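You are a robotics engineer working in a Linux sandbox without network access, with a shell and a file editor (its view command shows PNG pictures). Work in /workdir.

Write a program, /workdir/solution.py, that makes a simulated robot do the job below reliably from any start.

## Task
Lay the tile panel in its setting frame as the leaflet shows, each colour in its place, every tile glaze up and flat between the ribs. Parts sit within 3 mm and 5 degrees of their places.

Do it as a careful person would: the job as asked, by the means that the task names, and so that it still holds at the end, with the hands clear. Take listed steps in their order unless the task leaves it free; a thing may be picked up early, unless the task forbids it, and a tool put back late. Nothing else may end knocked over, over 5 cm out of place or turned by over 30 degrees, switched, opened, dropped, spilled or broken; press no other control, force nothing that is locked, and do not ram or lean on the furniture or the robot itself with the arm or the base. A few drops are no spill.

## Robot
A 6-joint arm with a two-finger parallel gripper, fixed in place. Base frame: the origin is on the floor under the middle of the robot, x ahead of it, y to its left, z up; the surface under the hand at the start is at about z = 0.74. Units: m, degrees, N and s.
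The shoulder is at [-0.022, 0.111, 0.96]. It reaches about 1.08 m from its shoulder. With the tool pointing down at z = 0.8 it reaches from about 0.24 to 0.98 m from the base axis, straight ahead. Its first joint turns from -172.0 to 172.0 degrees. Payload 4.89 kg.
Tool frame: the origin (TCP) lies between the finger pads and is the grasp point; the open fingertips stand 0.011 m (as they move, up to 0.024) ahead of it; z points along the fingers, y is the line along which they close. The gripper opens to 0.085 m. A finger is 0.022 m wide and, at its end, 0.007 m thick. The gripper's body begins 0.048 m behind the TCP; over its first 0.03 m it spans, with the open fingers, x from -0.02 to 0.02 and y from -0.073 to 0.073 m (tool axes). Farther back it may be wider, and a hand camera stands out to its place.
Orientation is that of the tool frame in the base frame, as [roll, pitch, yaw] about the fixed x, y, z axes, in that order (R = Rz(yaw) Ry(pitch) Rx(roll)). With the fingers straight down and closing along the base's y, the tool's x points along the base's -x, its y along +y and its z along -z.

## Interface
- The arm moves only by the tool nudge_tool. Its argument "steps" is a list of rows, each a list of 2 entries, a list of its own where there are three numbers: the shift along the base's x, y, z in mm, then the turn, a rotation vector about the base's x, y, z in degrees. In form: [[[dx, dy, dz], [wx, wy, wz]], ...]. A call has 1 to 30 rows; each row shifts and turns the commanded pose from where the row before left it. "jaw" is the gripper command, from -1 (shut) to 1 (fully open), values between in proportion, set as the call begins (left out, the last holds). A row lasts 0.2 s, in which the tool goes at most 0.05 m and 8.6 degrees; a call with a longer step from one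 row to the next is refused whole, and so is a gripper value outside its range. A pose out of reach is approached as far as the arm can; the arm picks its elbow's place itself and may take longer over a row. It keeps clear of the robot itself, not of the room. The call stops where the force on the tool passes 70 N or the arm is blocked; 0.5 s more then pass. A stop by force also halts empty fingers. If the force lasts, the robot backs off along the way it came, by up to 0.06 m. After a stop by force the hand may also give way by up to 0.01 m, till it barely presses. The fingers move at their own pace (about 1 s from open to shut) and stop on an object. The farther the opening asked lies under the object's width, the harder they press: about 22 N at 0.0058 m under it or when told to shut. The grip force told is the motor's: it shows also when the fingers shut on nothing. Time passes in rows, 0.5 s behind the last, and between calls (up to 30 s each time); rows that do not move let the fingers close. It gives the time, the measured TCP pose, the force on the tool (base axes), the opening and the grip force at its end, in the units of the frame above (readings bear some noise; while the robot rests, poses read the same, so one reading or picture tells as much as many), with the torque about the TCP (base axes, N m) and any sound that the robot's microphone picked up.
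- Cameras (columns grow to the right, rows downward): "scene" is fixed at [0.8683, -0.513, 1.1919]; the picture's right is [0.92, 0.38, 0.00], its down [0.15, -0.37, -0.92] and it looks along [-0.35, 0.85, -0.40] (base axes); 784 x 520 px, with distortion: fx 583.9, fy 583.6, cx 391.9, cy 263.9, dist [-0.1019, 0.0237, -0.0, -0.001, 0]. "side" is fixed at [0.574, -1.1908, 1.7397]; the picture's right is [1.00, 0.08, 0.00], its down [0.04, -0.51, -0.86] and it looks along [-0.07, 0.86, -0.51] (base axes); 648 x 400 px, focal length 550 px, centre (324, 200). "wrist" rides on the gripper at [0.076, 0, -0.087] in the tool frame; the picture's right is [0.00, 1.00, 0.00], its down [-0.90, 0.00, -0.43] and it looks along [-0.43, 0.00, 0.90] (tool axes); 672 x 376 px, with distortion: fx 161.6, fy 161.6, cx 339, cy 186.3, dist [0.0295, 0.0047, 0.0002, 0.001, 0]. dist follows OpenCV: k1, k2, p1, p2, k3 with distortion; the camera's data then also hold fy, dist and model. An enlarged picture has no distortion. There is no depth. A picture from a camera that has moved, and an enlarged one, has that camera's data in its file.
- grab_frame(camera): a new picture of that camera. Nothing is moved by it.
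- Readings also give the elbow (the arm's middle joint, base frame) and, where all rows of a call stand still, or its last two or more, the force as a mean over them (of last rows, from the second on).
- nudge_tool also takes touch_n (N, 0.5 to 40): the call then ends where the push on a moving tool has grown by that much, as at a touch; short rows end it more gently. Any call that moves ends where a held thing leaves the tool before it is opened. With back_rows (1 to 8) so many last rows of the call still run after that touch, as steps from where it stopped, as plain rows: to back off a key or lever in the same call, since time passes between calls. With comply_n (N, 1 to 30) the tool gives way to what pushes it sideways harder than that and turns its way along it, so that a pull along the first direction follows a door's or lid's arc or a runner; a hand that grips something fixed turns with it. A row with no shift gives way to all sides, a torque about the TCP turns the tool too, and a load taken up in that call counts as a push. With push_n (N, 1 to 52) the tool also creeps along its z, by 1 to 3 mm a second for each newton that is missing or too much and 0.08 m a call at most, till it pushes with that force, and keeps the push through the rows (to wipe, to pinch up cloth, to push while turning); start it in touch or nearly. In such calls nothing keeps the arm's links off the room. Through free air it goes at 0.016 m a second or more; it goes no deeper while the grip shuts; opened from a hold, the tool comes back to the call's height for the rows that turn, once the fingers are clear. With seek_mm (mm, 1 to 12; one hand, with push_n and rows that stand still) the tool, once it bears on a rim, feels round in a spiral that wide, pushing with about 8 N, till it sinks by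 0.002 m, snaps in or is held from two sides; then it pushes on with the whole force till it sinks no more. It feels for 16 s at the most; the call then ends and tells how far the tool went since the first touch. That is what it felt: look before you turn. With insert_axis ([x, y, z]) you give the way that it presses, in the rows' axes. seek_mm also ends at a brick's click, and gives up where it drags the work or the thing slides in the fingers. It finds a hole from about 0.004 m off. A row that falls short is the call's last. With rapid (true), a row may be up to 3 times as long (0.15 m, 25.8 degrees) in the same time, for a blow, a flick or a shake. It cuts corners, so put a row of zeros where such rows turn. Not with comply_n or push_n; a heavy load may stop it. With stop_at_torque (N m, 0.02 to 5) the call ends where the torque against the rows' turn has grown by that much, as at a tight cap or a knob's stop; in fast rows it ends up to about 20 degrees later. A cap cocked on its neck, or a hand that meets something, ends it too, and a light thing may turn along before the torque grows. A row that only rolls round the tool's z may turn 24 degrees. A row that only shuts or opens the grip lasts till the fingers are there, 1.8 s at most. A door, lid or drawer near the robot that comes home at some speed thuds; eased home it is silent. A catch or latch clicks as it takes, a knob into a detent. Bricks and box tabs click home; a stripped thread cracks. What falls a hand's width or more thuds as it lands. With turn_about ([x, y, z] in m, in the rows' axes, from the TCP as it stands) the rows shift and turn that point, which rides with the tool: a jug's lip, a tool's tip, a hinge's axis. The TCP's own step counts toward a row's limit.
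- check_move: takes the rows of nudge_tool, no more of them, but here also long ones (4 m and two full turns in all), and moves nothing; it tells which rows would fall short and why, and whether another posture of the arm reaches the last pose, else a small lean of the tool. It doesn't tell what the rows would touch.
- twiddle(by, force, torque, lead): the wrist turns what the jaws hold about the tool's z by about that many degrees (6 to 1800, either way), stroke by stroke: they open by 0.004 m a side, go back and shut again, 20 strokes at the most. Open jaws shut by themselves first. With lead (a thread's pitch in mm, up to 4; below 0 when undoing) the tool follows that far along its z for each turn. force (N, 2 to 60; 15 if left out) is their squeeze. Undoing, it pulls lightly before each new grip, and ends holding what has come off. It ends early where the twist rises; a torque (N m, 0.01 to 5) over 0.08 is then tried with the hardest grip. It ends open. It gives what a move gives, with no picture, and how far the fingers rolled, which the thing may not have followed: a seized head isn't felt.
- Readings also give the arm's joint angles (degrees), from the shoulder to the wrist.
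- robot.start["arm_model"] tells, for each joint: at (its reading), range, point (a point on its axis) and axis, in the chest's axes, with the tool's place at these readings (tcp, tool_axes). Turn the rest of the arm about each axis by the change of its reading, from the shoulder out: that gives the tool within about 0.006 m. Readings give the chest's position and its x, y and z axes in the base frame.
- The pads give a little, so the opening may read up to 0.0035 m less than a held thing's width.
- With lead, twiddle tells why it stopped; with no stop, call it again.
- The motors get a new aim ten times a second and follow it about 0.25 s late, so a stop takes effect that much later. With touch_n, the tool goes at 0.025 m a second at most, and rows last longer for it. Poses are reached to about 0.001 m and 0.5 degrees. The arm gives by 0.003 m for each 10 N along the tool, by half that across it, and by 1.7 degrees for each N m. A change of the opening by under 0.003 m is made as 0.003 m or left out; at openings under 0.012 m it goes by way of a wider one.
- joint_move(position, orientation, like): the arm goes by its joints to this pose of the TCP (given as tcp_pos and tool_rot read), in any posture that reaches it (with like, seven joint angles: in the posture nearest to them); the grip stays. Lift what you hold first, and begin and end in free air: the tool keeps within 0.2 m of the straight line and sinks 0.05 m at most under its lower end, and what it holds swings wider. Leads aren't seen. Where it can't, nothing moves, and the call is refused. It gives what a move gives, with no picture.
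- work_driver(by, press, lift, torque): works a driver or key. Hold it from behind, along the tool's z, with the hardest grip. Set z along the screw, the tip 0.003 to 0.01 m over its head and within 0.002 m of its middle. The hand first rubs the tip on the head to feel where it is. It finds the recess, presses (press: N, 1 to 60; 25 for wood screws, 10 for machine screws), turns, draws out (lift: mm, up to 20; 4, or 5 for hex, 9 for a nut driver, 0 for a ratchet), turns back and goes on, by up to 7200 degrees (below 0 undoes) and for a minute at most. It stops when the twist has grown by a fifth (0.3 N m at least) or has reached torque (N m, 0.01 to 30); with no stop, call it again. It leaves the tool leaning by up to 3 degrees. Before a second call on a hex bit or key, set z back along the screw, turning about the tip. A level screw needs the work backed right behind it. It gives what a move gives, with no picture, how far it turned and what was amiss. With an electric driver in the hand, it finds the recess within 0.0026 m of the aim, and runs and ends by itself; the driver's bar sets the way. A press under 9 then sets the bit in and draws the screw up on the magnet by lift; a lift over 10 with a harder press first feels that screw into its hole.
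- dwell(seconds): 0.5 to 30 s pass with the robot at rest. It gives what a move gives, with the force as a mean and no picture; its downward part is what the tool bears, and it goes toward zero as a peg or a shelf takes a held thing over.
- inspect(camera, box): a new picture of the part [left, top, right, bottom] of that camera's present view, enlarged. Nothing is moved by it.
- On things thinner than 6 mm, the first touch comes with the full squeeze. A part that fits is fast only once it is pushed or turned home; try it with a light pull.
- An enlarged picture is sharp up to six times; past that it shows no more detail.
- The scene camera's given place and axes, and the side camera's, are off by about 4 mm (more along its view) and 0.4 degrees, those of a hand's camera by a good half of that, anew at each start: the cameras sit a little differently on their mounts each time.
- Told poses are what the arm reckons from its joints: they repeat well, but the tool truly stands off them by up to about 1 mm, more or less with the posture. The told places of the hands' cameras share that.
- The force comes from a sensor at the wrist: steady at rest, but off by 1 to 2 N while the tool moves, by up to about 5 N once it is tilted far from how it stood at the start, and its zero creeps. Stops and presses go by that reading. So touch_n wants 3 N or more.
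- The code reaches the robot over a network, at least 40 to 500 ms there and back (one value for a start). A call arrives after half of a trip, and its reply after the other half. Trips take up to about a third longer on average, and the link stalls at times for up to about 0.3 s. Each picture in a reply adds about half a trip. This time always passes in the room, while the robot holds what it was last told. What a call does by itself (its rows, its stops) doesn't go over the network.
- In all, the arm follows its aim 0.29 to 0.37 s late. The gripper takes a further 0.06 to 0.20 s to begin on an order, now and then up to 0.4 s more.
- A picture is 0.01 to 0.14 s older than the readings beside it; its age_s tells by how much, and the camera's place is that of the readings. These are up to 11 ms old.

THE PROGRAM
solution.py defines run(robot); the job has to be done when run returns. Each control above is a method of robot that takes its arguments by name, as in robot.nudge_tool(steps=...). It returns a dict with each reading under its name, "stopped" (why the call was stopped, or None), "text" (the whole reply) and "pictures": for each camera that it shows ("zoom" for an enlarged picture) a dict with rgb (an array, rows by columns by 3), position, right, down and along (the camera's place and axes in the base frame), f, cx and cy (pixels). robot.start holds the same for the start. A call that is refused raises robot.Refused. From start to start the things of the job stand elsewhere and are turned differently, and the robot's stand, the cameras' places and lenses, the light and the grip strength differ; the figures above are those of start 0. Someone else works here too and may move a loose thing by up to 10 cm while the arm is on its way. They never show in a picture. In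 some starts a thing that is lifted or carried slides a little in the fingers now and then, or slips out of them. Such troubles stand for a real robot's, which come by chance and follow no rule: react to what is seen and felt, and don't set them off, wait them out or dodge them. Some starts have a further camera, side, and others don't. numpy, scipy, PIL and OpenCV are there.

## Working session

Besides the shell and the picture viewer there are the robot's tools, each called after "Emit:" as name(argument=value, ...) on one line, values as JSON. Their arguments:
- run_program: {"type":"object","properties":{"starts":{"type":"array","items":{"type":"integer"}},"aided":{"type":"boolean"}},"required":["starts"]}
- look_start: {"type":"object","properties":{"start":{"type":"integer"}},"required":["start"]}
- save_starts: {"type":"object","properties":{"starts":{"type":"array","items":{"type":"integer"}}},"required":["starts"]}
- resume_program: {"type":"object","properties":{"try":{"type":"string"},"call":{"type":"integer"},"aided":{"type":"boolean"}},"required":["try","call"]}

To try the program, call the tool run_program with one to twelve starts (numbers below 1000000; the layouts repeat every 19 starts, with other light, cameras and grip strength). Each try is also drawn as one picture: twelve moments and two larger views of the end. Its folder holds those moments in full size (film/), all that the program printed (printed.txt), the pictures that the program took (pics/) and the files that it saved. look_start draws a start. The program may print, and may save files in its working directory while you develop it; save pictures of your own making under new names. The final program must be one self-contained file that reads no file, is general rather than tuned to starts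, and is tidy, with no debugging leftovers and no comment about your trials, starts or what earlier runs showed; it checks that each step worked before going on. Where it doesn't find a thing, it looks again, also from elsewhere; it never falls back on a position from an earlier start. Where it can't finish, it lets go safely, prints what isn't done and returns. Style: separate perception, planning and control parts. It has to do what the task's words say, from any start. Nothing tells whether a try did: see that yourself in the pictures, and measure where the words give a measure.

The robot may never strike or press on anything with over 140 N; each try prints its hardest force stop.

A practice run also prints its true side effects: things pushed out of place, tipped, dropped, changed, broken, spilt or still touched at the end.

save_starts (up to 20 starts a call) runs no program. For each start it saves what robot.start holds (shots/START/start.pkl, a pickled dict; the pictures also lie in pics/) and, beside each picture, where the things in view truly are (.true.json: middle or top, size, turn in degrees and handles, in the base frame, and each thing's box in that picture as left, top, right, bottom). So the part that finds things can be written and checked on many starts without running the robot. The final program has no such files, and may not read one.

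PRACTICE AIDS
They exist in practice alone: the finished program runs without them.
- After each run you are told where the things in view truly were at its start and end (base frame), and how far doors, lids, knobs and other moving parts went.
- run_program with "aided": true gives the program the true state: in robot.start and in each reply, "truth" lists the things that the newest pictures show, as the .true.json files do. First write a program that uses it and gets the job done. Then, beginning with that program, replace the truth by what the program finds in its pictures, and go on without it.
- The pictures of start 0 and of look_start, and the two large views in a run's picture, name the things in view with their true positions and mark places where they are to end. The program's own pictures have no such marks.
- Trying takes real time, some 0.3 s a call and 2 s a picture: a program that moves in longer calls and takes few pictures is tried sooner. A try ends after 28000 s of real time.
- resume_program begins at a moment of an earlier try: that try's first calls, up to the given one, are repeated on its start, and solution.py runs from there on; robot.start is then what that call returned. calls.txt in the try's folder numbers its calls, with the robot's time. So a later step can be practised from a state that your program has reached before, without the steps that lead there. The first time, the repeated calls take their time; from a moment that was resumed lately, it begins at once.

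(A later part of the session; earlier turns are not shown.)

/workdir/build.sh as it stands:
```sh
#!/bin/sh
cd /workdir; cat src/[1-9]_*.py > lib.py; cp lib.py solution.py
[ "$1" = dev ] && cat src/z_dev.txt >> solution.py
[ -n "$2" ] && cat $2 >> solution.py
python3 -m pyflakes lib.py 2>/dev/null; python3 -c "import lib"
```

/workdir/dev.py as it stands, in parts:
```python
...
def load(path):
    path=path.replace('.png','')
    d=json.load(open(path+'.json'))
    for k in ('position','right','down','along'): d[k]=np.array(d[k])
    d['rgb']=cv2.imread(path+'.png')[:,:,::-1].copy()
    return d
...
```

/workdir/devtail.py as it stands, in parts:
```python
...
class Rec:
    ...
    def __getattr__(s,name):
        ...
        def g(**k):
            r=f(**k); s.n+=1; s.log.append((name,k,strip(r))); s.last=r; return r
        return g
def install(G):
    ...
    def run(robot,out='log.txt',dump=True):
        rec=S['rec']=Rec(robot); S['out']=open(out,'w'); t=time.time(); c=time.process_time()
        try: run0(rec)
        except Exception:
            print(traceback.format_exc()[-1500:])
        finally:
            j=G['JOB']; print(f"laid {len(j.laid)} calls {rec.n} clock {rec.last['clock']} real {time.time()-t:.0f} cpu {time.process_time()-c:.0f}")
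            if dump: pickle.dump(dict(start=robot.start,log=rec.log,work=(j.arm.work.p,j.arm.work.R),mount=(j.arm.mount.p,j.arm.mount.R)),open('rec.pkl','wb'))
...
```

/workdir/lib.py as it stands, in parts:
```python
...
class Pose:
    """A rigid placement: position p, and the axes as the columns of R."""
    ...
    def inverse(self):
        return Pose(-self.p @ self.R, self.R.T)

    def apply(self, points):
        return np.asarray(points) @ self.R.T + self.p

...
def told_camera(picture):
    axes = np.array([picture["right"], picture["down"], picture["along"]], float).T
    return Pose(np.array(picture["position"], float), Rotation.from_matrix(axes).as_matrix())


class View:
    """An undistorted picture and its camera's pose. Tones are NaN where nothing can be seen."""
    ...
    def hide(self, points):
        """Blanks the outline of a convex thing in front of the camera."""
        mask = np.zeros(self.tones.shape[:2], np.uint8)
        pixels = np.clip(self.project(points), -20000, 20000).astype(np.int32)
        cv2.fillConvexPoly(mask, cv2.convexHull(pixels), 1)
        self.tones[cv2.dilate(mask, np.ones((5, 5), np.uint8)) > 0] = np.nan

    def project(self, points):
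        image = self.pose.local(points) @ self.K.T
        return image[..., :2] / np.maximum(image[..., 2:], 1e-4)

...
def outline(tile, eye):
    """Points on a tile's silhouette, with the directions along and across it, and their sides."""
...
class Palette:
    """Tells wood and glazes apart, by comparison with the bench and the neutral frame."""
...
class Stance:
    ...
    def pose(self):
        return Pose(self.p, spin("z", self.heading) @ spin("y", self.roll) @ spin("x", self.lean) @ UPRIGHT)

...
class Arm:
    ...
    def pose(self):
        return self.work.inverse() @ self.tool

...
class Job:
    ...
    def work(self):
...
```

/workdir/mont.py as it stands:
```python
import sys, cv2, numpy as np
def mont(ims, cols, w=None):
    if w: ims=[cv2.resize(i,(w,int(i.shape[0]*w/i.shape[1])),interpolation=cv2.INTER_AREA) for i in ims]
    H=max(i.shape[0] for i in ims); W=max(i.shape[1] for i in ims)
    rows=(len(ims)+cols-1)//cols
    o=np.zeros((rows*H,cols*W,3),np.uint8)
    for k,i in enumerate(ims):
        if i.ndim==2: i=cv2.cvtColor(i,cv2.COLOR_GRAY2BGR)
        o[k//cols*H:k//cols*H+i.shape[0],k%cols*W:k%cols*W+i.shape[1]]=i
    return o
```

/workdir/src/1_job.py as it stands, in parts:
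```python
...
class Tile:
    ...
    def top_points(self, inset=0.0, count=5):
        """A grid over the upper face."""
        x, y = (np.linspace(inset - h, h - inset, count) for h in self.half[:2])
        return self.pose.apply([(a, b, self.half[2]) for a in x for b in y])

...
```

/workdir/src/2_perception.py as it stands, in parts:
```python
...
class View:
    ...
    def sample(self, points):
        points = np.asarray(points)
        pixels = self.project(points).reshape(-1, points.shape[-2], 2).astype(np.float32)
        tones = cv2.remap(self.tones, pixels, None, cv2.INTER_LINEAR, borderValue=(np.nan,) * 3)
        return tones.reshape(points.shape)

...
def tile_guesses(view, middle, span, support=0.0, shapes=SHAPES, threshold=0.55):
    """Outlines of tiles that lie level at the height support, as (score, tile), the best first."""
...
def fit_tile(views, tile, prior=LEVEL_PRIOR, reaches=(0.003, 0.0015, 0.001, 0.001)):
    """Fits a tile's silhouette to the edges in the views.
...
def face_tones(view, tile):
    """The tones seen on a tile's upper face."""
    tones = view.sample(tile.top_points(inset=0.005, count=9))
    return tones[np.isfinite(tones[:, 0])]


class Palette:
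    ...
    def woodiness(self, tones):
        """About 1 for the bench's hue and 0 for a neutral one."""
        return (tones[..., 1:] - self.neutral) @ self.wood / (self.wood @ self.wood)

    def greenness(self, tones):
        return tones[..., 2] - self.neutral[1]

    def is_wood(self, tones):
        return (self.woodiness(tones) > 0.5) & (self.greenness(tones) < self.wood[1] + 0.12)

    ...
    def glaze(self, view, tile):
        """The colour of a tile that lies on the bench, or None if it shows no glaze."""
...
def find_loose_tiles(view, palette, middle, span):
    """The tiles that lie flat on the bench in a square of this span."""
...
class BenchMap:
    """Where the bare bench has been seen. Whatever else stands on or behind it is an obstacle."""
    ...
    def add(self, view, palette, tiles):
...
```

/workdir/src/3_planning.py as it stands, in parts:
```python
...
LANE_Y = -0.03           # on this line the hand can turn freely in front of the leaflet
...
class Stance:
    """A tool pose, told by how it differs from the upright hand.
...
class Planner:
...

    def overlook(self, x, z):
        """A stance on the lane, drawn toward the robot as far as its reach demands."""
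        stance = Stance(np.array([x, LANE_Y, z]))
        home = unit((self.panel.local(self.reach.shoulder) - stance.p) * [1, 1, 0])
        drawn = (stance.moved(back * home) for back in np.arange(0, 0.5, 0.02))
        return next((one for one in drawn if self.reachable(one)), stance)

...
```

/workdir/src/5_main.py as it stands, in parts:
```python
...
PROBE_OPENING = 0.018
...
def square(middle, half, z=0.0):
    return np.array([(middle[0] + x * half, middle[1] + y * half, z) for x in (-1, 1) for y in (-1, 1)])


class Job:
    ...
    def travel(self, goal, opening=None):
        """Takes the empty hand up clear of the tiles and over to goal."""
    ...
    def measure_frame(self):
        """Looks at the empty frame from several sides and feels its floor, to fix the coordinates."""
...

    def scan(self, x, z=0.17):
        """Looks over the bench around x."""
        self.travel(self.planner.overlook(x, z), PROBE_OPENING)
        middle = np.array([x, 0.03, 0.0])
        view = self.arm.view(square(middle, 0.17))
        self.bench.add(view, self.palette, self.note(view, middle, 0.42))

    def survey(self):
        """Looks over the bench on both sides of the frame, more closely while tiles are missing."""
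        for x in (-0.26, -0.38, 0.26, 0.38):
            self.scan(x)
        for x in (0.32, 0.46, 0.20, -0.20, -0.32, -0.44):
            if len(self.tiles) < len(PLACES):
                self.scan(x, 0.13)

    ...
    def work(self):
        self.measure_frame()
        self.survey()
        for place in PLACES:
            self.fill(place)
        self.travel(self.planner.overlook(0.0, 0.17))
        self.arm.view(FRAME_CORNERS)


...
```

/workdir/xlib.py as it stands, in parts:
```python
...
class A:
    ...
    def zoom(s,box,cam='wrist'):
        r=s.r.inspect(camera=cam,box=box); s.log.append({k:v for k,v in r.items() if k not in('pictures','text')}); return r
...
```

```bash
cd /workdir; head -60 runs/007_start0/log.txt; python3 -c "
import pickle
d=pickle.load(open('shots/0/start.pkl','rb')); print(d.keys())"; ls runs/007_start0/pics | head -40 | tr '\n' ' '
```

```text
   2 locate_frame  -> P([509.9 342.4 761.4] [-45.43   0.     0.  ]) 
   2 spot_frame  -> P([509.9 342.4 761.4] [-45.43   0.     0.  ]) 
   4 locate_frame  -> P([-14.1  -1.6  -9.7] [0.59 0.   0.  ]) 
  19 STOP stopped in row 16: the force on the tool changed by as much as was ask at [-42.1,21.9,26.6 h-0.1] goal [-42.0,21.0,14.4 h-0.0] F[-0.4, 0.1, 0.9] w18.4
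  20 calibrate  -> (P([-1.3  0.8 -2.8] [-0.14 -0.05  0.21]) P([-0.6 -0.6  3.2] [ 0.18  0.31 -0.02]) 0.0001) 
  22 scan (-0.2600) -> None 4 loose
  24 scan (-0.3800) -> None 5 loose
  26 scan (0.2600) -> None 8 loose
  28 scan (0.3800) -> None 9 loose
  30 scan (0.3200 0.1300) -> None 9 loose
  32 scan (0.4600 0.1300) -> None 10 loose
  34 scan (0.2000 0.1300) -> None 11 loose
  36 scan (-0.2000 0.1300) -> None 12 loose
  38 scan (-0.3200 0.1300) -> None 12 loose
  40 scan (-0.4400 0.1300) -> None 12 loose
  40 survey () -> None 
      <white long -424.3,-54.7,5.5 y90.0>
      <green long -358.5,-54.9,5.5 y90.2>
      <white long -357.8,54.9,5.5 y89.9>
      <white long -293.5,-54.7,5.5 y88.7>
      <green long -235.7,43.7,5.5 y84.9>
      <white long -226.2,-54.8,5.5 y90.1>
      <green long 225.7,-55.1,5.5 y89.8>
      <green long 226.5,54.5,5.5 y89.9>
      <grey long 292.9,54.4,5.5 y90.0>
      <white long 357.3,54.1,5.5 y90.1>
      <green long 357.3,-55.0,5.5 y90.1>
      <grey long 424.8,-55.3,5.5 y90.1>
  40 == fill (<white square -147.0,63.0,10.5 y90.0>)
  40 choose  -> (None None) 
  42 scan (-0.2600) -> None 12 loose
  44 scan (-0.3800) -> None 12 loose
  46 scan (0.2600) -> None 12 loose
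  48 scan (0.3800) -> None 12 loose
  50 scan (0.3200 0.1300) -> None 12 loose
  52 scan (0.4600 0.1300) -> None 12 loose
  54 scan (0.2000 0.1300) -> None 12 loose
  56 scan (-0.2000 0.1300) -> None 12 loose
  58 scan (-0.3200 0.1300) -> None 12 loose
  60 scan (-0.4400 0.1300) -> None 12 loose
  60 survey () -> None 
      <white long -424.2,-54.7,5.5 y90.2>
      <green long -358.4,-54.6,5.5 y90.2>
      <white long -357.6,55.2,5.5 y89.9>
      <white long -292.5,-54.2,5.5 y94.1>
      <green long -234.9,44.0,5.5 y79.9>
      <white long -226.0,-54.7,5.5 y90.0>
      <green long 225.7,-55.1,5.5 y90.1>
      <green long 226.7,54.1,5.5 y90.0>
      <grey long 293.1,53.9,5.5 y90.0>
      <white long 357.3,52.1,5.5 y90.1>
      <green long 357.3,-55.2,5.5 y90.0>
      <grey long 424.8,-55.6,5.5 y90.2>
  60 choose  -> (None None) 
  62 scan (-0.2600) -> None 12 loose
  64 scan (-0.3800) -> None 12 loose
  66 scan (0.2600) -> None 12 loose
  68 scan (0.3800) -> None 12 loose
  70 scan (0.3200 0.1300) -> None 12 loose
  72 scan (0.4600 0.1300) -> None 12 loose
dict_keys(['stopped', 'text', 'clock', 'tcp_pos', 'tool_rot', 'wrist_force', 'moment', 'grip_width', 'finger_force', 'joint angles', 'elbow', 'chest position', 'chest axes', 'pictures', 'arm_model'])
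000_scene.json 000_scene.png 000_side.json 000_side.png 000_wrist.json 000_wrist.png 001_zoom.json 001_zoom.png 002_zoom.json 002_zoom.png 005_zoom.json 005_zoom.png 006_zoom.json 006_zoom.png 008_zoom.json 008_zoom.png 011_zoom.json 011_zoom.png 013_zoom.json 013_zoom.png 016_zoom.json 016_zoom.png 018_zoom.json 018_zoom.png 021_zoom.json 021_zoom.png 027_zoom.json 027_zoom.png 030_zoom.json 030_zoom.png 033_zoom.json 033_zoom.png 035_zoom.json 035_zoom.png 038_zoom.json 038_zoom.png 040_zoom.json 040_zoom.png 043_zoom.json 043_zoom.png 
```

```bash
cd /workdir; cat > rp.py <<'EOF'
"""offline access to a recorded run"""
import pickle, glob, cv2, numpy as np, itertools
import lib as L
from mont import mont
np.set_printoptions(precision=3,suppress=True,linewidth=200)
class Run:
    def __init__(s,n):
        s.dir=glob.glob(f'/workdir/runs/{int(n):03d}_*')[0]; d=pickle.load(open(s.dir+'/rec.pkl','rb'))
        s.start=d['start']; s.log=d['log']; s.work=L.Pose(*d['work']); s.mount=L.Pose(*d['mount'])
        s.calls=[i+1 for i,(n,k,r) in enumerate(s.log) if n=='inspect']
        files=sorted(glob.glob(s.dir+'/pics/*_zoom.png'),key=lambda f:int(f.split('/')[-1].split('_')[0]))
        s.files=dict(zip(s.calls,files[-len(s.calls):] if len(files)>len(s.calls) else files))
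    def pic(s,c):
        p=dict(s.log[c-1][2]['pictures']['zoom']); p['rgb']=cv2.imread(s.files[c])[:,:,::-1].copy(); return p
    def state(s,c):
        while 'tcp_pos' not in s.log[c-1][2]: c-=1
        r=s.log[c-1][2]
        return s.work.inverse()@L.Pose(np.array(r['tcp_pos']),L.Rotation.from_euler('xyz',r['tool_rot'],degrees=True).as_matrix()), r['grip_width']
    def view(s,c,blank=True):
        p=s.pic(c); v=L.View(p,s.work.inverse()@L.told_camera(p)@s.mount); v.rgb=p['rgb']; t,w=s.state(c)
        if blank:
            for part,side in itertools.product((L.finger_points,L.linkage_points),(-1,1)): v.hide(t.apply(part(w,side)))
        return v
    def palette(s): return L.Palette(s.view([c for c in s.calls if s.log[c-1][1]['camera']=='wrist'][1]))
def draw(v,tiles=(),col=(0,0,255),im=None,mask=True):
    if im is None:
        im=v.rgb[:,:,::-1].copy()
        if mask: im[np.isnan(v.tones[...,0])]//=2; im[np.isnan(v.tones[...,0]),0]+=60
    for t in tiles:
        p,_,_,_=L.outline(t,v.pose.p)
        for q in v.project(p): cv2.circle(im,(int(q[0]*8),int(q[1]*8)),8,col,-1,cv2.LINE_AA,3)
        q=v.project(t.pose.p); cv2.putText(im,t.colour[:3]+t.colour[-1:],(int(q[0])-14,int(q[1])),0,.4,col,1)
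    return im
class Fake:
    """replays a run for as long as the calls have the same names"""
    class Refused(Exception): pass
    def __init__(s,run): s.r=run; s.start=run.start; s.n=0
    def __getattr__(s,name):
        def g(**k):
            if s.n>=len(s.r.log) or s.r.log[s.n][0]!=name: raise SystemExit(f'diverged at {s.n+1}')
            s.n+=1; r=dict(s.r.log[s.n-1][2])
            if name=='inspect': r['pictures']={'zoom':s.r.pic(s.n)}
            return r
        return g
EOF
sed -i "s/rec.last\['clock'\]/rec.last.get('clock')/; s/s.last=r; return r/s.last=r if 'clock' in r else s.last; return r/; s/{rec.last.get('clock')}/{rec.last['clock']}/" devtail.py
python3 - <<'EOF'
import glob,json,cv2
from mont import mont
fs=sorted(glob.glob('/workdir/runs/007_start0/pics/*zoom.png'))
print(len(fs))
cv2.imwrite('/workdir/v/a.jpg',mont([cv2.imread(f) for f in [fs[3],fs[4],fs[5]]+fs[10:19]],3,560))
EOF
```

```text
100
```

View /workdir/v/a.jpg

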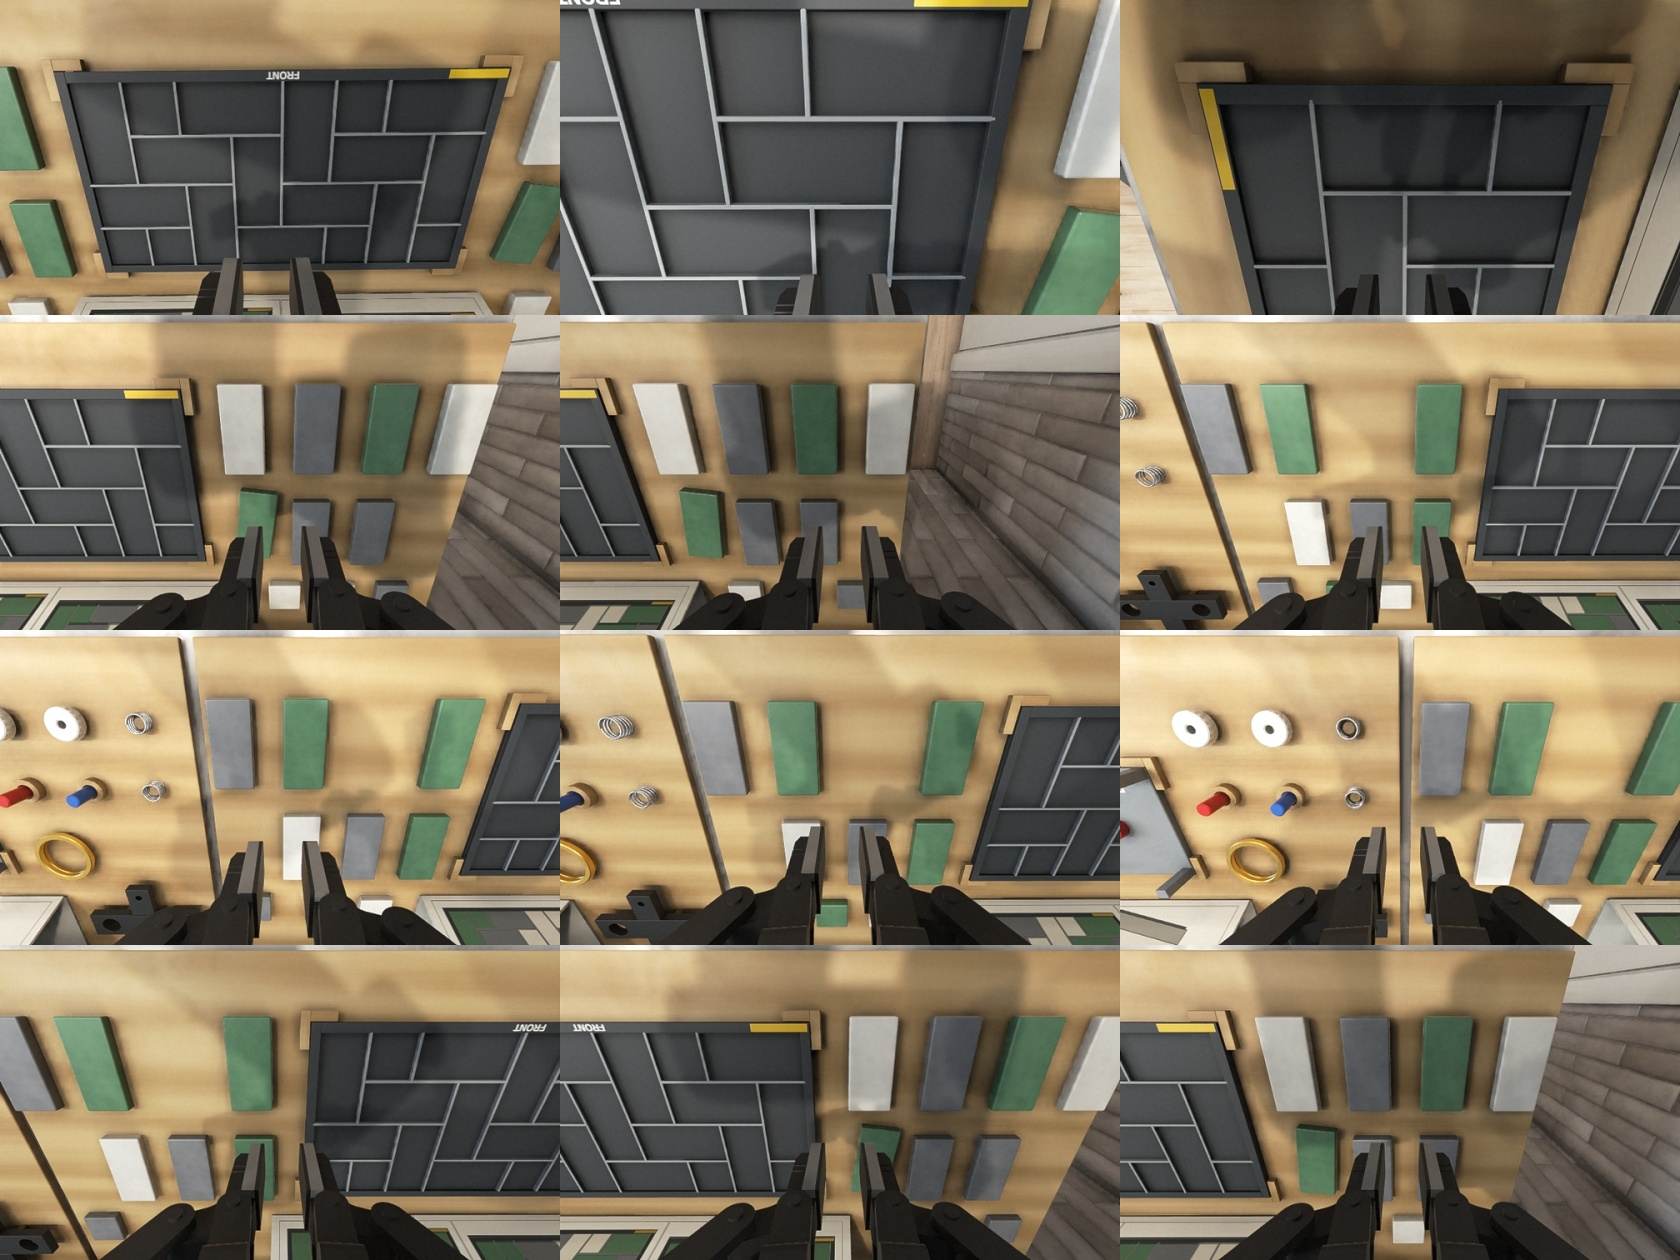

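```bash
cd /workdir; python3 - <<'EOF'
p='src/3_planning.py'; s=open(p).read()
s=s.replace('''    def overlook(self, x, z):
        """A stance on the lane, drawn toward the robot as far as its reach demands."""
        stance = Stance(np.array([x, LANE_Y, z]))
''','''    def overlook(self, x, y=0.015):
        """A stance from which the fingers hide little of the bench, as near to x, y as is in reach."""
        stance = Stance(np.array([x, y, 0.2]), lean=15.0)
''')
open(p,'w').write(s)
p='src/5_main.py'; s=open(p).read()
s=s.replace('''    def scan(self, x, z=0.17):
        """Looks over the bench around x."""
        self.travel(self.planner.overlook(x, z), PROBE_OPENING)
        middle = np.array([x, 0.03, 0.0])
        view = self.arm.view(square(middle, 0.17))
''','''    def scan(self, x, y=0.015):
        """Looks over the bench around x, y."""
        self.travel(self.planner.overlook(x, y), PROBE_OPENING)
        middle = np.array([x, y + 0.02, 0.0])
        view = self.arm.view(square(middle, 0.16))
''')
s=s.replace("self.scan(x, 0.13)","self.scan(x, -0.04)").replace("overlook(0.0, 0.17)","overlook(0.0)")
open(p,'w').write(s)
EOF
cat > x_survey.txt <<'EOF'
def _work(self):
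    self.measure_frame(); self.survey()
Job.work=_work
EOF
./build.sh dev x_survey.txt
```

```text
(no output)
```

Emit:
run_program(starts=[0,5,6,13])

```text
start 0: the program ran to its end; ended at 47 s after 28 calls; force stops 0; side effects: none; picture: runs/008_start0/film.png
truly, at the start (base frame, m): green long tile middle [0.365, 0.549, 0.754], turned -142.0 degrees; grey long tile middle [0.254, 0.52, 0.754], turned 45.0 degrees; white square tile middle [0.368, 0.688, 0.754], turned 45.0 degrees; green long tile middle [0.713, 0.06, 0.754], turned 45.0 degrees; grey long tile middle [0.76, 0.014, 0.754], turned 45.0 degrees; white square tile middle [0.789, 0.267, 0.754], turned 45.0 degrees; green long tile middle [0.207, 0.566, 0.754], turned 45.0 degrees; grey square tile middle [0.889, 0.161, 0.754], turned 136.0 degrees; white long tile middle [0.16, 0.613, 0.754], turned 45.0 degrees; green long tile middle [0.62, 0.154, 0.754], turned 45.0 degrees; grey long tile middle [0.745, 0.185, 0.754], turned 45.0 degrees; white long tile middle [0.791, 0.138, 0.754], turned 45.0 degrees; grey long tile middle [0.332, 0.598, 0.754], turned 45.0 degrees; white long tile middle [0.3, 0.473, 0.754], turned 45.0 degrees; green square tile middle [0.835, 0.221, 0.754], turned 45.0 degrees; grey long tile middle [0.285, 0.644, 0.754], turned 45.0 degrees
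truly, at the end (base frame, m): green long tile middle [0.365, 0.549, 0.754], turned -142.0 degrees; grey long tile middle [0.254, 0.52, 0.754], turned 45.0 degrees; white square tile middle [0.368, 0.688, 0.754], turned 45.0 degrees; green long tile middle [0.713, 0.06, 0.754], turned 45.0 degrees; grey long tile middle [0.76, 0.014, 0.754], turned 45.0 degrees; white square tile middle [0.789, 0.267, 0.754], turned 45.0 degrees; green long tile middle [0.207, 0.566, 0.754], turned 45.0 degrees; grey square tile middle [0.889, 0.161, 0.754], turned 136.0 degrees; white long tile middle [0.16, 0.613, 0.754], turned 45.0 degrees; green long tile middle [0.62, 0.154, 0.754], turned 45.0 degrees; grey long tile middle [0.745, 0.185, 0.754], turned 45.0 degrees; white long tile middle [0.791, 0.138, 0.754], turned 45.0 degrees; grey long tile middle [0.332, 0.598, 0.754], turned 45.0 degrees; white long tile middle [0.3, 0.473, 0.754], turned 45.0 degrees; green square tile middle [0.835, 0.221, 0.754], turned 45.0 degrees; grey long tile middle [0.285, 0.644, 0.754], turned 45.0 degrees
laid 0 calls 28 clock 47.1 real 48 cpu 8

start 5: the program ran to its end; ended at 53 s after 28 calls; force stops 0; side effects: none; picture: runs/008_start5/film.png
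truly, at the start (base frame, m): green long tile middle [0.378, 0.551, 0.754], turned 45.0 degrees; grey long tile middle [0.254, 0.52, 0.754], turned 45.0 degrees; white square tile middle [0.363, 0.677, 0.754], turned 36.0 degrees; green long tile middle [0.713, 0.06, 0.754], turned 45.0 degrees; grey long tile middle [0.76, 0.013, 0.754], turned 45.0 degrees; white square tile middle [0.789, 0.267, 0.754], turned 45.0 degrees; green long tile middle [0.207, 0.566, 0.754], turned 45.0 degrees; grey square tile middle [0.881, 0.175, 0.754], turned 45.0 degrees; white long tile middle [0.161, 0.613, 0.754], turned 45.0 degrees; green long tile middle [0.62, 0.153, 0.754], turned 45.0 degrees; grey long tile middle [0.745, 0.185, 0.754], turned 45.0 degrees; white long tile middle [0.791, 0.138, 0.754], turned 45.0 degrees; grey long tile middle [0.332, 0.598, 0.754], turned 45.0 degrees; white long tile middle [0.301, 0.473, 0.754], turned 45.0 degrees; green square tile middle [0.835, 0.221, 0.754], turned 45.0 degrees; grey long tile middle [0.285, 0.644, 0.754], turned 45.0 degrees
truly, at the end (base frame, m): green long tile middle [0.378, 0.551, 0.754], turned 45.0 degrees; grey long tile middle [0.254, 0.52, 0.754], turned 45.0 degrees; white square tile middle [0.363, 0.677, 0.754], turned 36.0 degrees; green long tile middle [0.713, 0.06, 0.754], turned 45.0 degrees; grey long tile middle [0.76, 0.013, 0.754], turned 45.0 degrees; white square tile middle [0.789, 0.267, 0.754], turned 45.0 degrees; green long tile middle [0.207, 0.566, 0.754], turned 45.0 degrees; grey square tile middle [0.881, 0.175, 0.754], turned 45.0 degrees; white long tile middle [0.161, 0.613, 0.754], turned 45.0 degrees; green long tile middle [0.62, 0.153, 0.754], turned 45.0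 degrees; grey long tile middle [0.745, 0.185, 0.754], turned 45.0 degrees; white long tile middle [0.791, 0.138, 0.754], turned 45.0 degrees; grey long tile middle [0.332, 0.598, 0.754], turned 45.0 degrees; white long tile middle [0.301, 0.473, 0.754], turned 45.0 degrees; green square tile middle [0.835, 0.221, 0.754], turned 45.0 degrees; grey long tile middle [0.285, 0.644, 0.754], turned 45.0 degrees
laid 0 calls 28 clock 52.1 real 51 cpu 8

start 6: the program ran to its end; ended at 49 s after 28 calls; force stops 0; side effects: none; picture: runs/008_start6/film.png
truly, at the start (base frame, m): green long tile middle [0.52, 0.48, 0.754], turned 45.0 degrees; grey long tile middle [0.395, 0.449, 0.754], turned 45.0 degrees; white square tile middle [0.51, 0.617, 0.754], turned 45.0 degrees; green long tile middle [0.855, -0.011, 0.754], turned 45.0 degrees; grey long tile middle [0.902, -0.057, 0.754], turned 45.0 degrees; white square tile middle [0.931, 0.197, 0.754], turned 45.0 degrees; green long tile middle [0.349, 0.496, 0.754], turned 45.0 degrees; grey square tile middle [1.049, 0.105, 0.754], turned -172.0 degrees; white long tile middle [0.302, 0.542, 0.754], turned 45.0 degrees; green long tile middle [0.762, 0.083, 0.754], turned 45.0 degrees; grey long tile middle [0.886, 0.114, 0.754], turned 45.0 degrees; white long tile middle [0.933, 0.067, 0.754], turned 45.0 degrees; grey long tile middle [0.473, 0.527, 0.754], turned 45.0 degrees; white long tile middle [0.442, 0.402, 0.754], turned 45.0 degrees; green square tile middle [0.977, 0.151, 0.754], turned 45.0 degrees; grey long tile middle [0.426, 0.573, 0.754], turned 45.0 degrees
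truly, at the end (base frame, m): green long tile middle [0.52, 0.48, 0.754], turned 45.0 degrees; grey long tile middle [0.395, 0.449, 0.754], turned 45.0 degrees; white square tile middle [0.51, 0.617, 0.754], turned 45.0 degrees; green long tile middle [0.855, -0.011, 0.754], turned 45.0 degrees; grey long tile middle [0.902, -0.057, 0.754], turned 45.0 degrees; white square tile middle [0.931, 0.197, 0.754], turned 45.0 degrees; green long tile middle [0.349, 0.496, 0.754], turned 45.0 degrees; grey square tile middle [1.049, 0.105, 0.754], turned -172.0 degrees; white long tile middle [0.302, 0.542, 0.754], turned 45.0 degrees; green long tile middle [0.762, 0.083, 0.754], turned 45.0 degrees; grey long tile middle [0.886, 0.114, 0.754], turned 45.0 degrees; white long tile middle [0.933, 0.067, 0.754], turned 45.0 degrees; grey long tile middle [0.473, 0.527, 0.754], turned 45.0 degrees; white long tile middle [0.442, 0.402, 0.754], turned 45.0 degrees; green square tile middle [0.977, 0.151, 0.754], turned 45.0 degrees; grey long tile middle [0.426, 0.573, 0.754], turned 45.0 degrees
laid 0 calls 28 clock 49.2 real 50 cpu 8

start 13: the program ran to its end; ended at 53 s after 28 calls; force stops 0; side effects: none; picture: runs/008_start13/film.png
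truly, at the start (base frame, m): green long tile middle [0.601, 0.561, 0.754], turned 48.0 degrees; grey long tile middle [0.466, 0.52, 0.754], turned 45.0 degrees; white square tile middle [0.581, 0.688, 0.754], turned 45.0 degrees; green long tile middle [0.926, 0.06, 0.754], turned 45.0 degrees; grey long tile middle [0.972, 0.013, 0.754], turned 45.0 degrees; white square tile middle [1.001, 0.267, 0.754], turned 45.0 degrees; green long tile middle [0.419, 0.566, 0.754], turned 45.0 degrees; grey square tile middle [1.093, 0.175, 0.754], turned 45.0 degrees; white long tile middle [0.373, 0.613, 0.754], turned 45.0 degrees; green long tile middle [0.832, 0.153, 0.754], turned 45.0 degrees; grey long tile middle [0.957, 0.185, 0.754], turned 45.0 degrees; white long tile middle [1.003, 0.138, 0.754], turned 45.0 degrees; grey long tile middle [0.544, 0.598, 0.754], turned 45.0 degrees; white long tile middle [0.513, 0.473, 0.754], turned 45.0 degrees; green square tile middle [1.046, 0.209, 0.754], turned 31.0 degrees; grey long tile middle [0.497, 0.644, 0.754], turned 45.0 degrees
truly, at the end (base frame, m): green long tile middle [0.601, 0.561, 0.754], turned 48.0 degrees; grey long tile middle [0.466, 0.52, 0.754], turned 45.0 degrees; white square tile middle [0.581, 0.688, 0.754], turned 45.0 degrees; green long tile middle [0.926, 0.06, 0.754], turned 45.0 degrees; grey long tile middle [0.972, 0.013, 0.754], turned 45.0 degrees; white square tile middle [1.001, 0.267, 0.754], turned 45.0 degrees; green long tile middle [0.419, 0.566, 0.754], turned 45.0 degrees; grey square tile middle [1.093, 0.175, 0.754], turned 45.0 degrees; white long tile middle [0.373, 0.613, 0.754], turned 45.0 degrees; green long tile middle [0.832, 0.153, 0.754], turned 45.0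 degrees; grey long tile middle [0.957, 0.185, 0.754], turned 45.0 degrees; white long tile middle [1.003, 0.138, 0.754], turned 45.0 degrees; grey long tile middle [0.544, 0.598, 0.754], turned 45.0 degrees; white long tile middle [0.513, 0.473, 0.754], turned 45.0 degrees; green square tile middle [1.046, 0.209, 0.754], turned 31.0 degrees; grey long tile middle [0.497, 0.644, 0.754], turned 45.0 degrees
laid 0 calls 28 clock 52.5 real 54 cpu 8
```

```bash
cd /workdir; sed -i "s|def __init__(s,n):|def __init__(s,n,st='*'):|; s|{int(n):03d}_\*'|{int(n):03d}_start{st}'|" rp.py
grep -h -E "calibrate|scan" runs/008_*/log.txt
cat > t_survey.py <<'EOF'
from rp import *
import sys
ims=[];maps=[]
for st in (0,5,6,13):
    r=Run(8,st); pal=r.palette(); print(st,'neutral',pal.neutral,'wood',pal.wood)
    b=L.BenchMap(); b.add(r.view(r.calls[3]),pal,[])
    for c,x in zip(r.calls[-4:],(-.26,-.38,.26,.38)):
        v=r.view(c); f=L.find_loose_tiles(v,pal,np.array([x,.035,0]),.42); b.add(v,pal,f)
        if st in (6,13) or x==-.26: ims.append(draw(v,f))
        out=[]
        for t in sorted(f,key=lambda t:(round(t.pose.p[1]/.09+.6),t.pose.p[0])):
            face=L.face_tones(v,t); around=v.sample(t.top_points(inset=-0.028,count=21)-[0,0,.011]); around=around[pal.is_wood(around)]
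            out.append(f"{t.colour[:3]}{t.colour[-1]} {np.median(face[:,0])-np.median(around[:,0]):+.2f}/{np.median(pal.greenness(face)):+.2f}/{np.median(pal.woodiness(face)):+.1f}")
        print('  ',' '.join(out))
    m=np.stack([b.bare*120+(b.inside>0)*100,(b.low>0)*200,(b.tall<0)*200],-1).astype('u1')[::-1]
    maps.append(m[60:330])
cv2.imwrite('v/a.jpg',mont(ims,3,560)); cv2.imwrite('v/b.jpg',mont(maps,2))
EOF
python3 t_survey.py
```

```text
  20 calibrate  -> (P([-1.3  0.9 -3.2] [-0.15 -0.05  0.2 ]) P([-0.5 -0.6  3.4] [0.2  0.29 0.02]) 0.0001) 
  22 scan (-0.2600) -> None 10 loose
  24 scan (-0.3800) -> None 10 loose
  26 scan (0.2600) -> None 19 loose
  28 scan (0.3800) -> None 19 loose
  20 calibrate  -> (P([ 0.2 -0.6  0.7] [-0.06 -0.03  0.12]) P([-0.3 -2.5 -0.7] [ 0.05  0.01 -0.43]) 0.0001) 
  22 scan (-0.2600) -> None 10 loose
  24 scan (-0.3800) -> None 10 loose
  26 scan (0.2600) -> None 19 loose
  28 scan (0.3800) -> None 19 loose
  20 calibrate  -> (P([-3.  -2.5  0.8] [-0.2  -0.04  0.12]) P([ 1.1 -2.4 -1.8] [ 0.23  0.26 -0.04]) 0.0001) 
  22 scan (-0.2600) -> None 10 loose
  24 scan (-0.3800) -> None 10 loose
  26 scan (0.2600) -> None 18 loose
  28 scan (0.3800) -> None 19 loose
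  20 calibrate  -> (P([ 1.6  2.4 -1.5] [-0.13 -0.09 -0.01]) P([-3.3  0.4  2.8] [ 0.15  0.28 -0.2 ]) 0.0001) 
  22 scan (-0.2600) -> None 10 loose
  24 scan (-0.3800) -> None 10 loose
  26 scan (0.2600) -> None 18 loose
  28 scan (0.3800) -> None 19 loose
0 neutral [-0.019  0.007] wood [0.364 0.062]
   whie +0.58/+0.01/+0.2 gren -0.12/+0.24/+0.0 grey -0.10/-0.01/-0.0 whie +0.47/+0.01/+0.2 grey -0.06/-0.01/-0.1 whie -0.04/-0.01/+0.0 gren -0.17/+0.27/+0.1 whie -0.02/-0.01/+0.0 whie +0.57/+0.01/+0.2 whie +0.51/+0.01/+0.2
   whie +0.44/+0.01/+0.1 gren -0.19/+0.27/+0.0 grey -0.06/-0.01/-0.0 whie +0.46/+0.01/+0.2 whie +0.04/-0.01/+0.0 whie +0.05/-0.01/+0.0 gren -0.18/+0.27/+0.1 whie -0.05/-0.01/+0.0 whie +0.54/+0.01/+0.2 whie +0.53/+0.01/+0.2
   gren -0.27/+0.28/+0.1 gren -0.18/+0.22/+0.1 whie -0.03/-0.01/+0.0 gren -0.23/+0.27/+0.1 grey -0.09/-0.01/-0.0 whie +0.35/+0.00/+0.1 whie +0.45/+0.01/+0.1 gren -0.27/+0.27/+0.1 grey -0.14/-0.01/+0.0
   gren -0.25/+0.27/+0.1 gren -0.26/+0.28/+0.1 grey -0.05/-0.01/+0.0 gren -0.22/+0.27/+0.1 grey -0.08/-0.01/+0.0 whie +0.38/+0.01/+0.1 whie +0.43/+0.01/+0.1 gren -0.29/+0.27/+0.1 grey -0.10/-0.01/+0.0
5 neutral [0.057 0.011] wood [0.383 0.06 ]
   whie +0.58/+0.01/+0.2 gren -0.15/+0.24/+0.0 grey -0.15/-0.01/-0.0 whie +0.45/+0.01/+0.2 whie -0.03/-0.01/-0.0 whie -0.03/-0.01/+0.0 gren -0.17/+0.27/+0.1 whie -0.02/-0.01/+0.1 whie +0.58/+0.01/+0.2 whie +0.55/+0.01/+0.3
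   whie +0.44/+0.01/+0.1 gren -0.21/+0.26/+0.0 grey -0.10/-0.01/-0.0 whie +0.44/+0.00/+0.2 whie +0.07/-0.01/+0.1 whie +0.06/-0.01/+0.1 gren -0.20/+0.27/+0.1 whie -0.05/-0.01/+0.1 whie +0.58/+0.01/+0.2 whie +0.55/+0.01/+0.3
   gren -0.29/+0.28/+0.1 gren -0.19/+0.23/+0.1 whie -0.05/-0.01/+0.1 gren -0.22/+0.26/+0.1 grey -0.09/-0.01/+0.0 whie +0.46/+0.00/+0.2 gren -0.23/+0.27/+0.1 grey -0.15/-0.01/+0.1
   gren -0.27/+0.27/+0.1 gren -0.27/+0.27/+0.1 grey -0.07/-0.01/+0.0 gren -0.21/+0.27/+0.1 grey -0.08/-0.01/+0.0 whie +0.38/+0.00/+0.1 whie +0.45/+0.00/+0.2 gren -0.26/+0.27/+0.1 grey -0.12/-0.01/+0.1
6 neutral [ 0.024 -0.   ] wood [0.361 0.063]
   whie +0.48/+0.01/+0.1 gren -0.13/+0.24/+0.0 grey -0.12/-0.01/-0.0 whie +0.50/+0.01/+0.1 whie -0.05/-0.01/-0.1 grey -0.07/-0.01/+0.0 gren -0.20/+0.27/+0.1 whie -0.04/-0.01/+0.0 whie +0.56/+0.01/+0.2 whie +0.52/+0.01/+0.2
   whie +0.37/+0.01/+0.1 gren -0.31/+0.26/+0.0 grey -0.12/-0.01/+0.0 whie +0.41/+0.00/+0.1 grey -0.06/-0.01/+0.0 grey -0.05/-0.01/+0.0 gren -0.21/+0.27/+0.1 grey -0.07/-0.01/+0.0 whie +0.53/+0.01/+0.2 whie +0.54/+0.01/+0.2
   gren -0.26/+0.27/+0.1 gren -0.18/+0.22/+0.1 whie -0.05/-0.01/+0.0 gren -0.23/+0.26/+0.1 grey -0.10/-0.01/-0.0 whie +0.33/+0.00/+0.1 gren -0.28/+0.27/+0.1 grey -0.06/-0.01/+0.0
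   gren -0.25/+0.27/+0.1 gren -0.27/+0.27/+0.1 grey -0.08/-0.01/-0.0 gren -0.22/+0.26/+0.1 grey -0.06/-0.01/+0.0 whie +0.43/+0.00/+0.1 gren -0.30/+0.27/+0.1
13 neutral [-0.014  0.004] wood [0.363 0.061]
   whie +0.51/+0.01/+0.1 gren -0.13/+0.25/+0.0 grey -0.12/-0.01/-0.0 whie +0.44/+0.01/+0.2 grey -0.06/-0.01/-0.1 grey -0.06/-0.01/-0.0 gren -0.16/+0.27/+0.1 whie -0.03/-0.01/+0.0 whie +0.58/+0.01/+0.2 whie +0.56/+0.01/+0.2
   whie +0.44/+0.01/+0.2 gren -0.30/+0.27/+0.0 grey -0.14/-0.01/+0.0 whie +0.41/+0.01/+0.1 grey -0.07/-0.01/+0.0 whie -0.05/-0.01/+0.0 gren -0.17/+0.27/+0.1 whie -0.05/-0.01/+0.0 whie +0.55/+0.01/+0.2 whie +0.58/+0.01/+0.2
   gren -0.27/+0.28/+0.1 gren -0.18/+0.22/+0.1 whie -0.03/-0.01/+0.0 gren -0.22/+0.27/+0.1 grey -0.08/-0.01/-0.0 whie +0.37/+0.00/+0.1 whie +0.43/+0.00/+0.1 gren -0.21/+0.27/+0.1 grey -0.14/-0.01/+0.0
   gren -0.25/+0.27/+0.1 gren -0.27/+0.27/+0.0 grey -0.06/-0.01/-0.0 gren -0.22/+0.27/+0.1 grey -0.07/-0.01/-0.0 whie +0.41/+0.00/+0.1 whie +0.43/+0.01/+0.1 gren -0.22/+0.27/+0.1 grey -0.13/-0.01/+0.0
```

View /workdir/v/a.jpg

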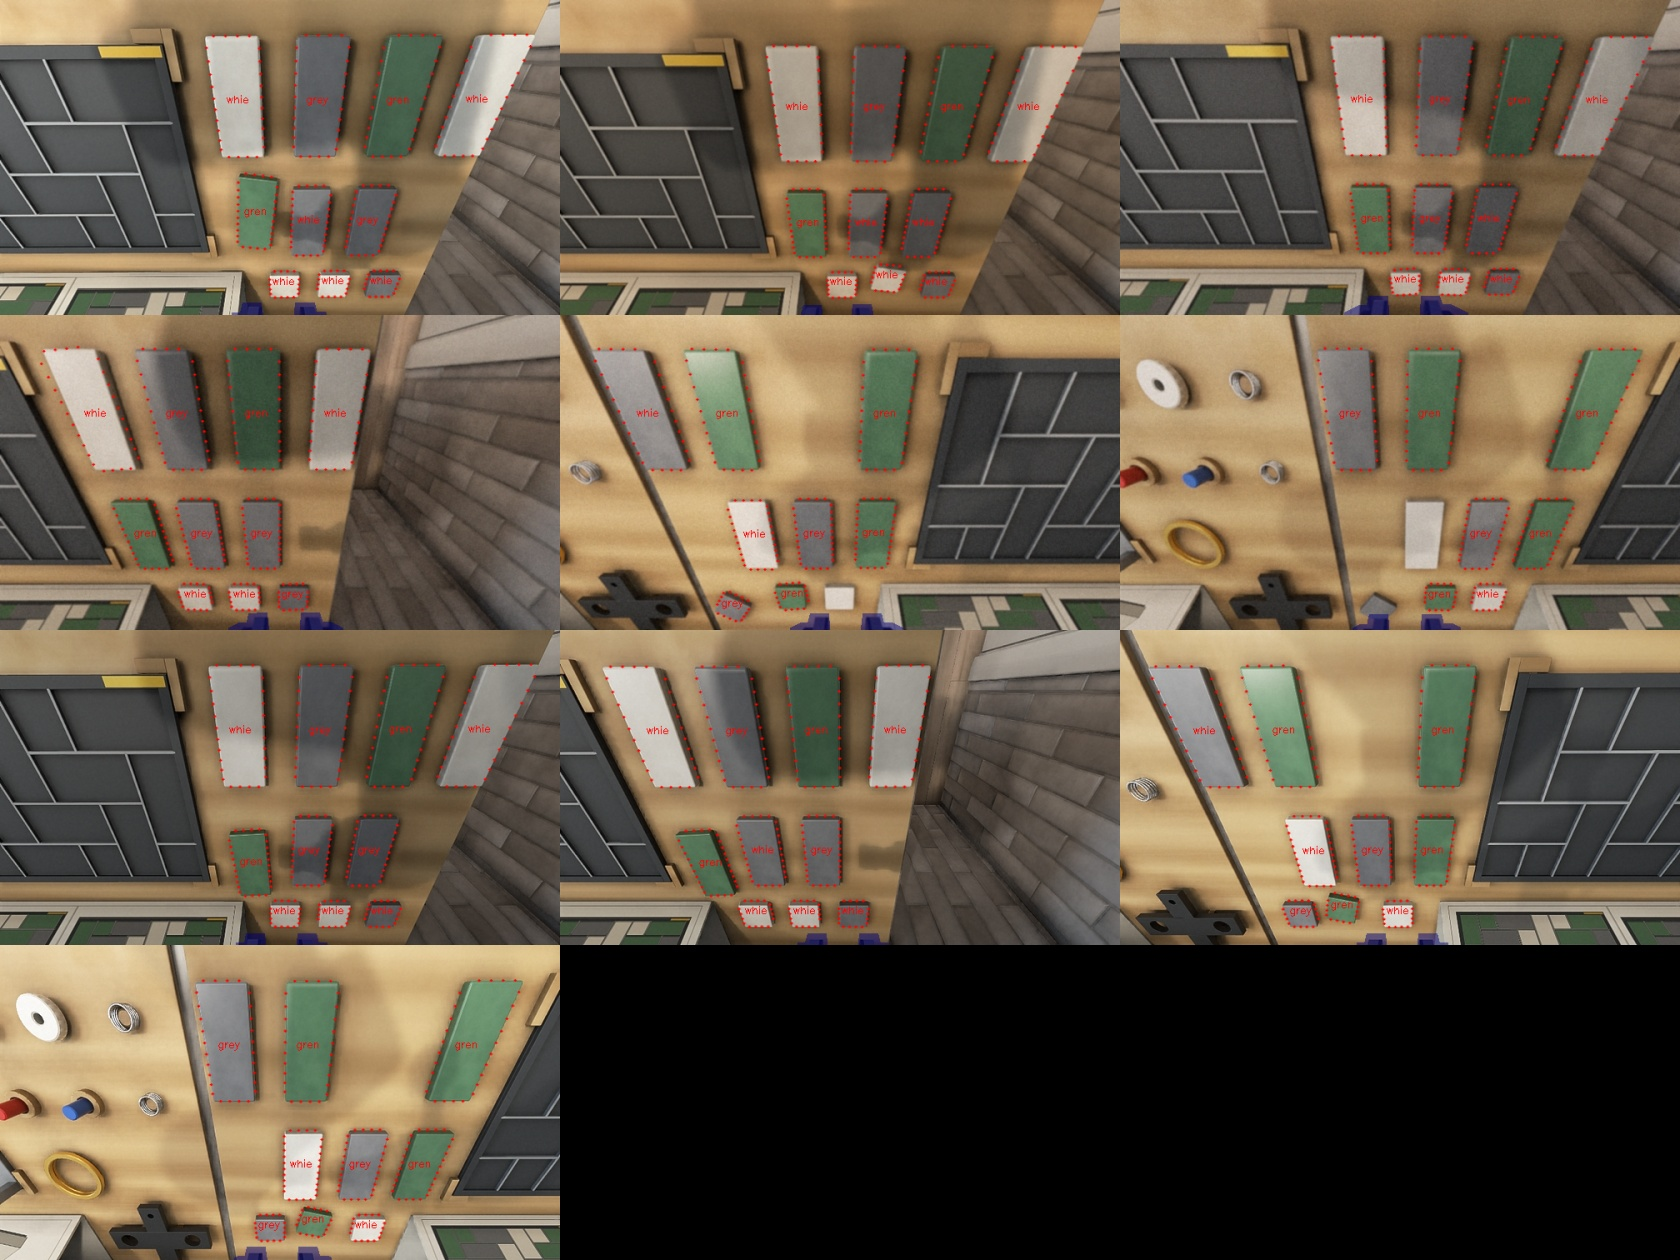

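View /workdir/v/b.jpg

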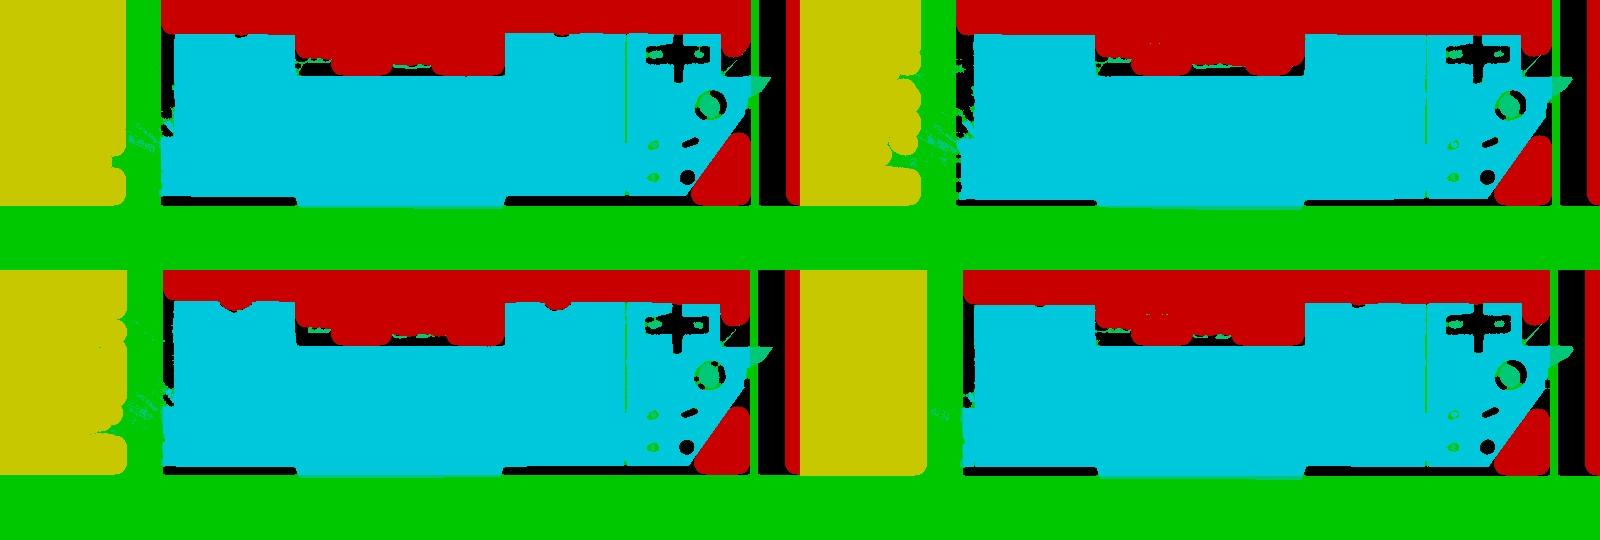

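```bash
cd /workdir; cat > t2.py <<'EOF'
from rp import *
for st,k,xy in ((6,-1,(.357,.055)),(6,-2,(.265,.145)),(6,-1,(.41,.165)),(5,-2,(.265,.145)),(13,-2,(.265,.145))):
    r=Run(8,st); pal=r.palette(); v=r.view(r.calls[k])
    for sc,g in L.tile_guesses(v,np.array(xy),.13,threshold=.2)[:2]:
        t,s=L.fit_tile([v],g); f=L.face_tones(v,t)
        print(st,xy,round(float(sc),2),t.shape,t.pose.p*1000,round(t.pose.yaw,1),s,pal.glaze(v,t),len(f),pal.is_wood(f).mean(),np.percentile(pal.woodiness(f),[10,50,90]))
EOF
python3 t2.py
```

```text
6 (0.357, 0.055) 1.0 long [358.102  55.92    5.5  ] 89.9 [1. 0. 1. 1.] white 81 0.0 [0.096 0.107 0.128]
6 (0.357, 0.055) 0.52 long [358.078  54.741   5.5  ] 90.6 [0.75 1.   1.   1.  ] white 81 0.0 [0.096 0.107 0.12 ]
6 (0.265, 0.145) 0.95 square [264.702 150.848   5.5  ] -0.0 [1. 1. 1. 0.] None 81 0.1111111111111111 [0.108 0.126 0.847]
6 (0.265, 0.145) 0.53 square [265.124 145.414   5.5  ] 82.6 [0.   1.   0.75 1.  ] white 81 0.0 [0.107 0.12  0.14 ]
6 (0.41, 0.165) 0.54 square [413.361 163.004   5.5  ] 52.1 [1. 1. 1. 1.] grey 58 0.0 [0.005 0.017 0.052]
6 (0.41, 0.165) 0.4 square [412.074 162.95    5.5  ] 59.8 [1. 1. 1. 1.] grey 58 0.0 [0.001 0.018 0.048]
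5 (0.265, 0.145) 0.93 square [265.007 144.077   5.5  ] 0.7 [1. 1. 1. 1.] white 81 0.0 [0.15  0.161 0.171]
5 (0.265, 0.145) 0.64 square [265.035 144.108   5.5  ] 88.2 [1. 1. 1. 1.] white 81 0.0 [0.151 0.16  0.175]
13 (0.265, 0.145) 0.93 square [265.245 144.365   5.5  ] 90.2 [1. 1. 1. 1.] white 81 0.0 [0.114 0.124 0.133]
13 (0.265, 0.145) 0.56 square [265.156 144.904   5.5  ] 3.1 [1. 1. 1. 1.] white 81 0.0 [0.116 0.123 0.134]
```

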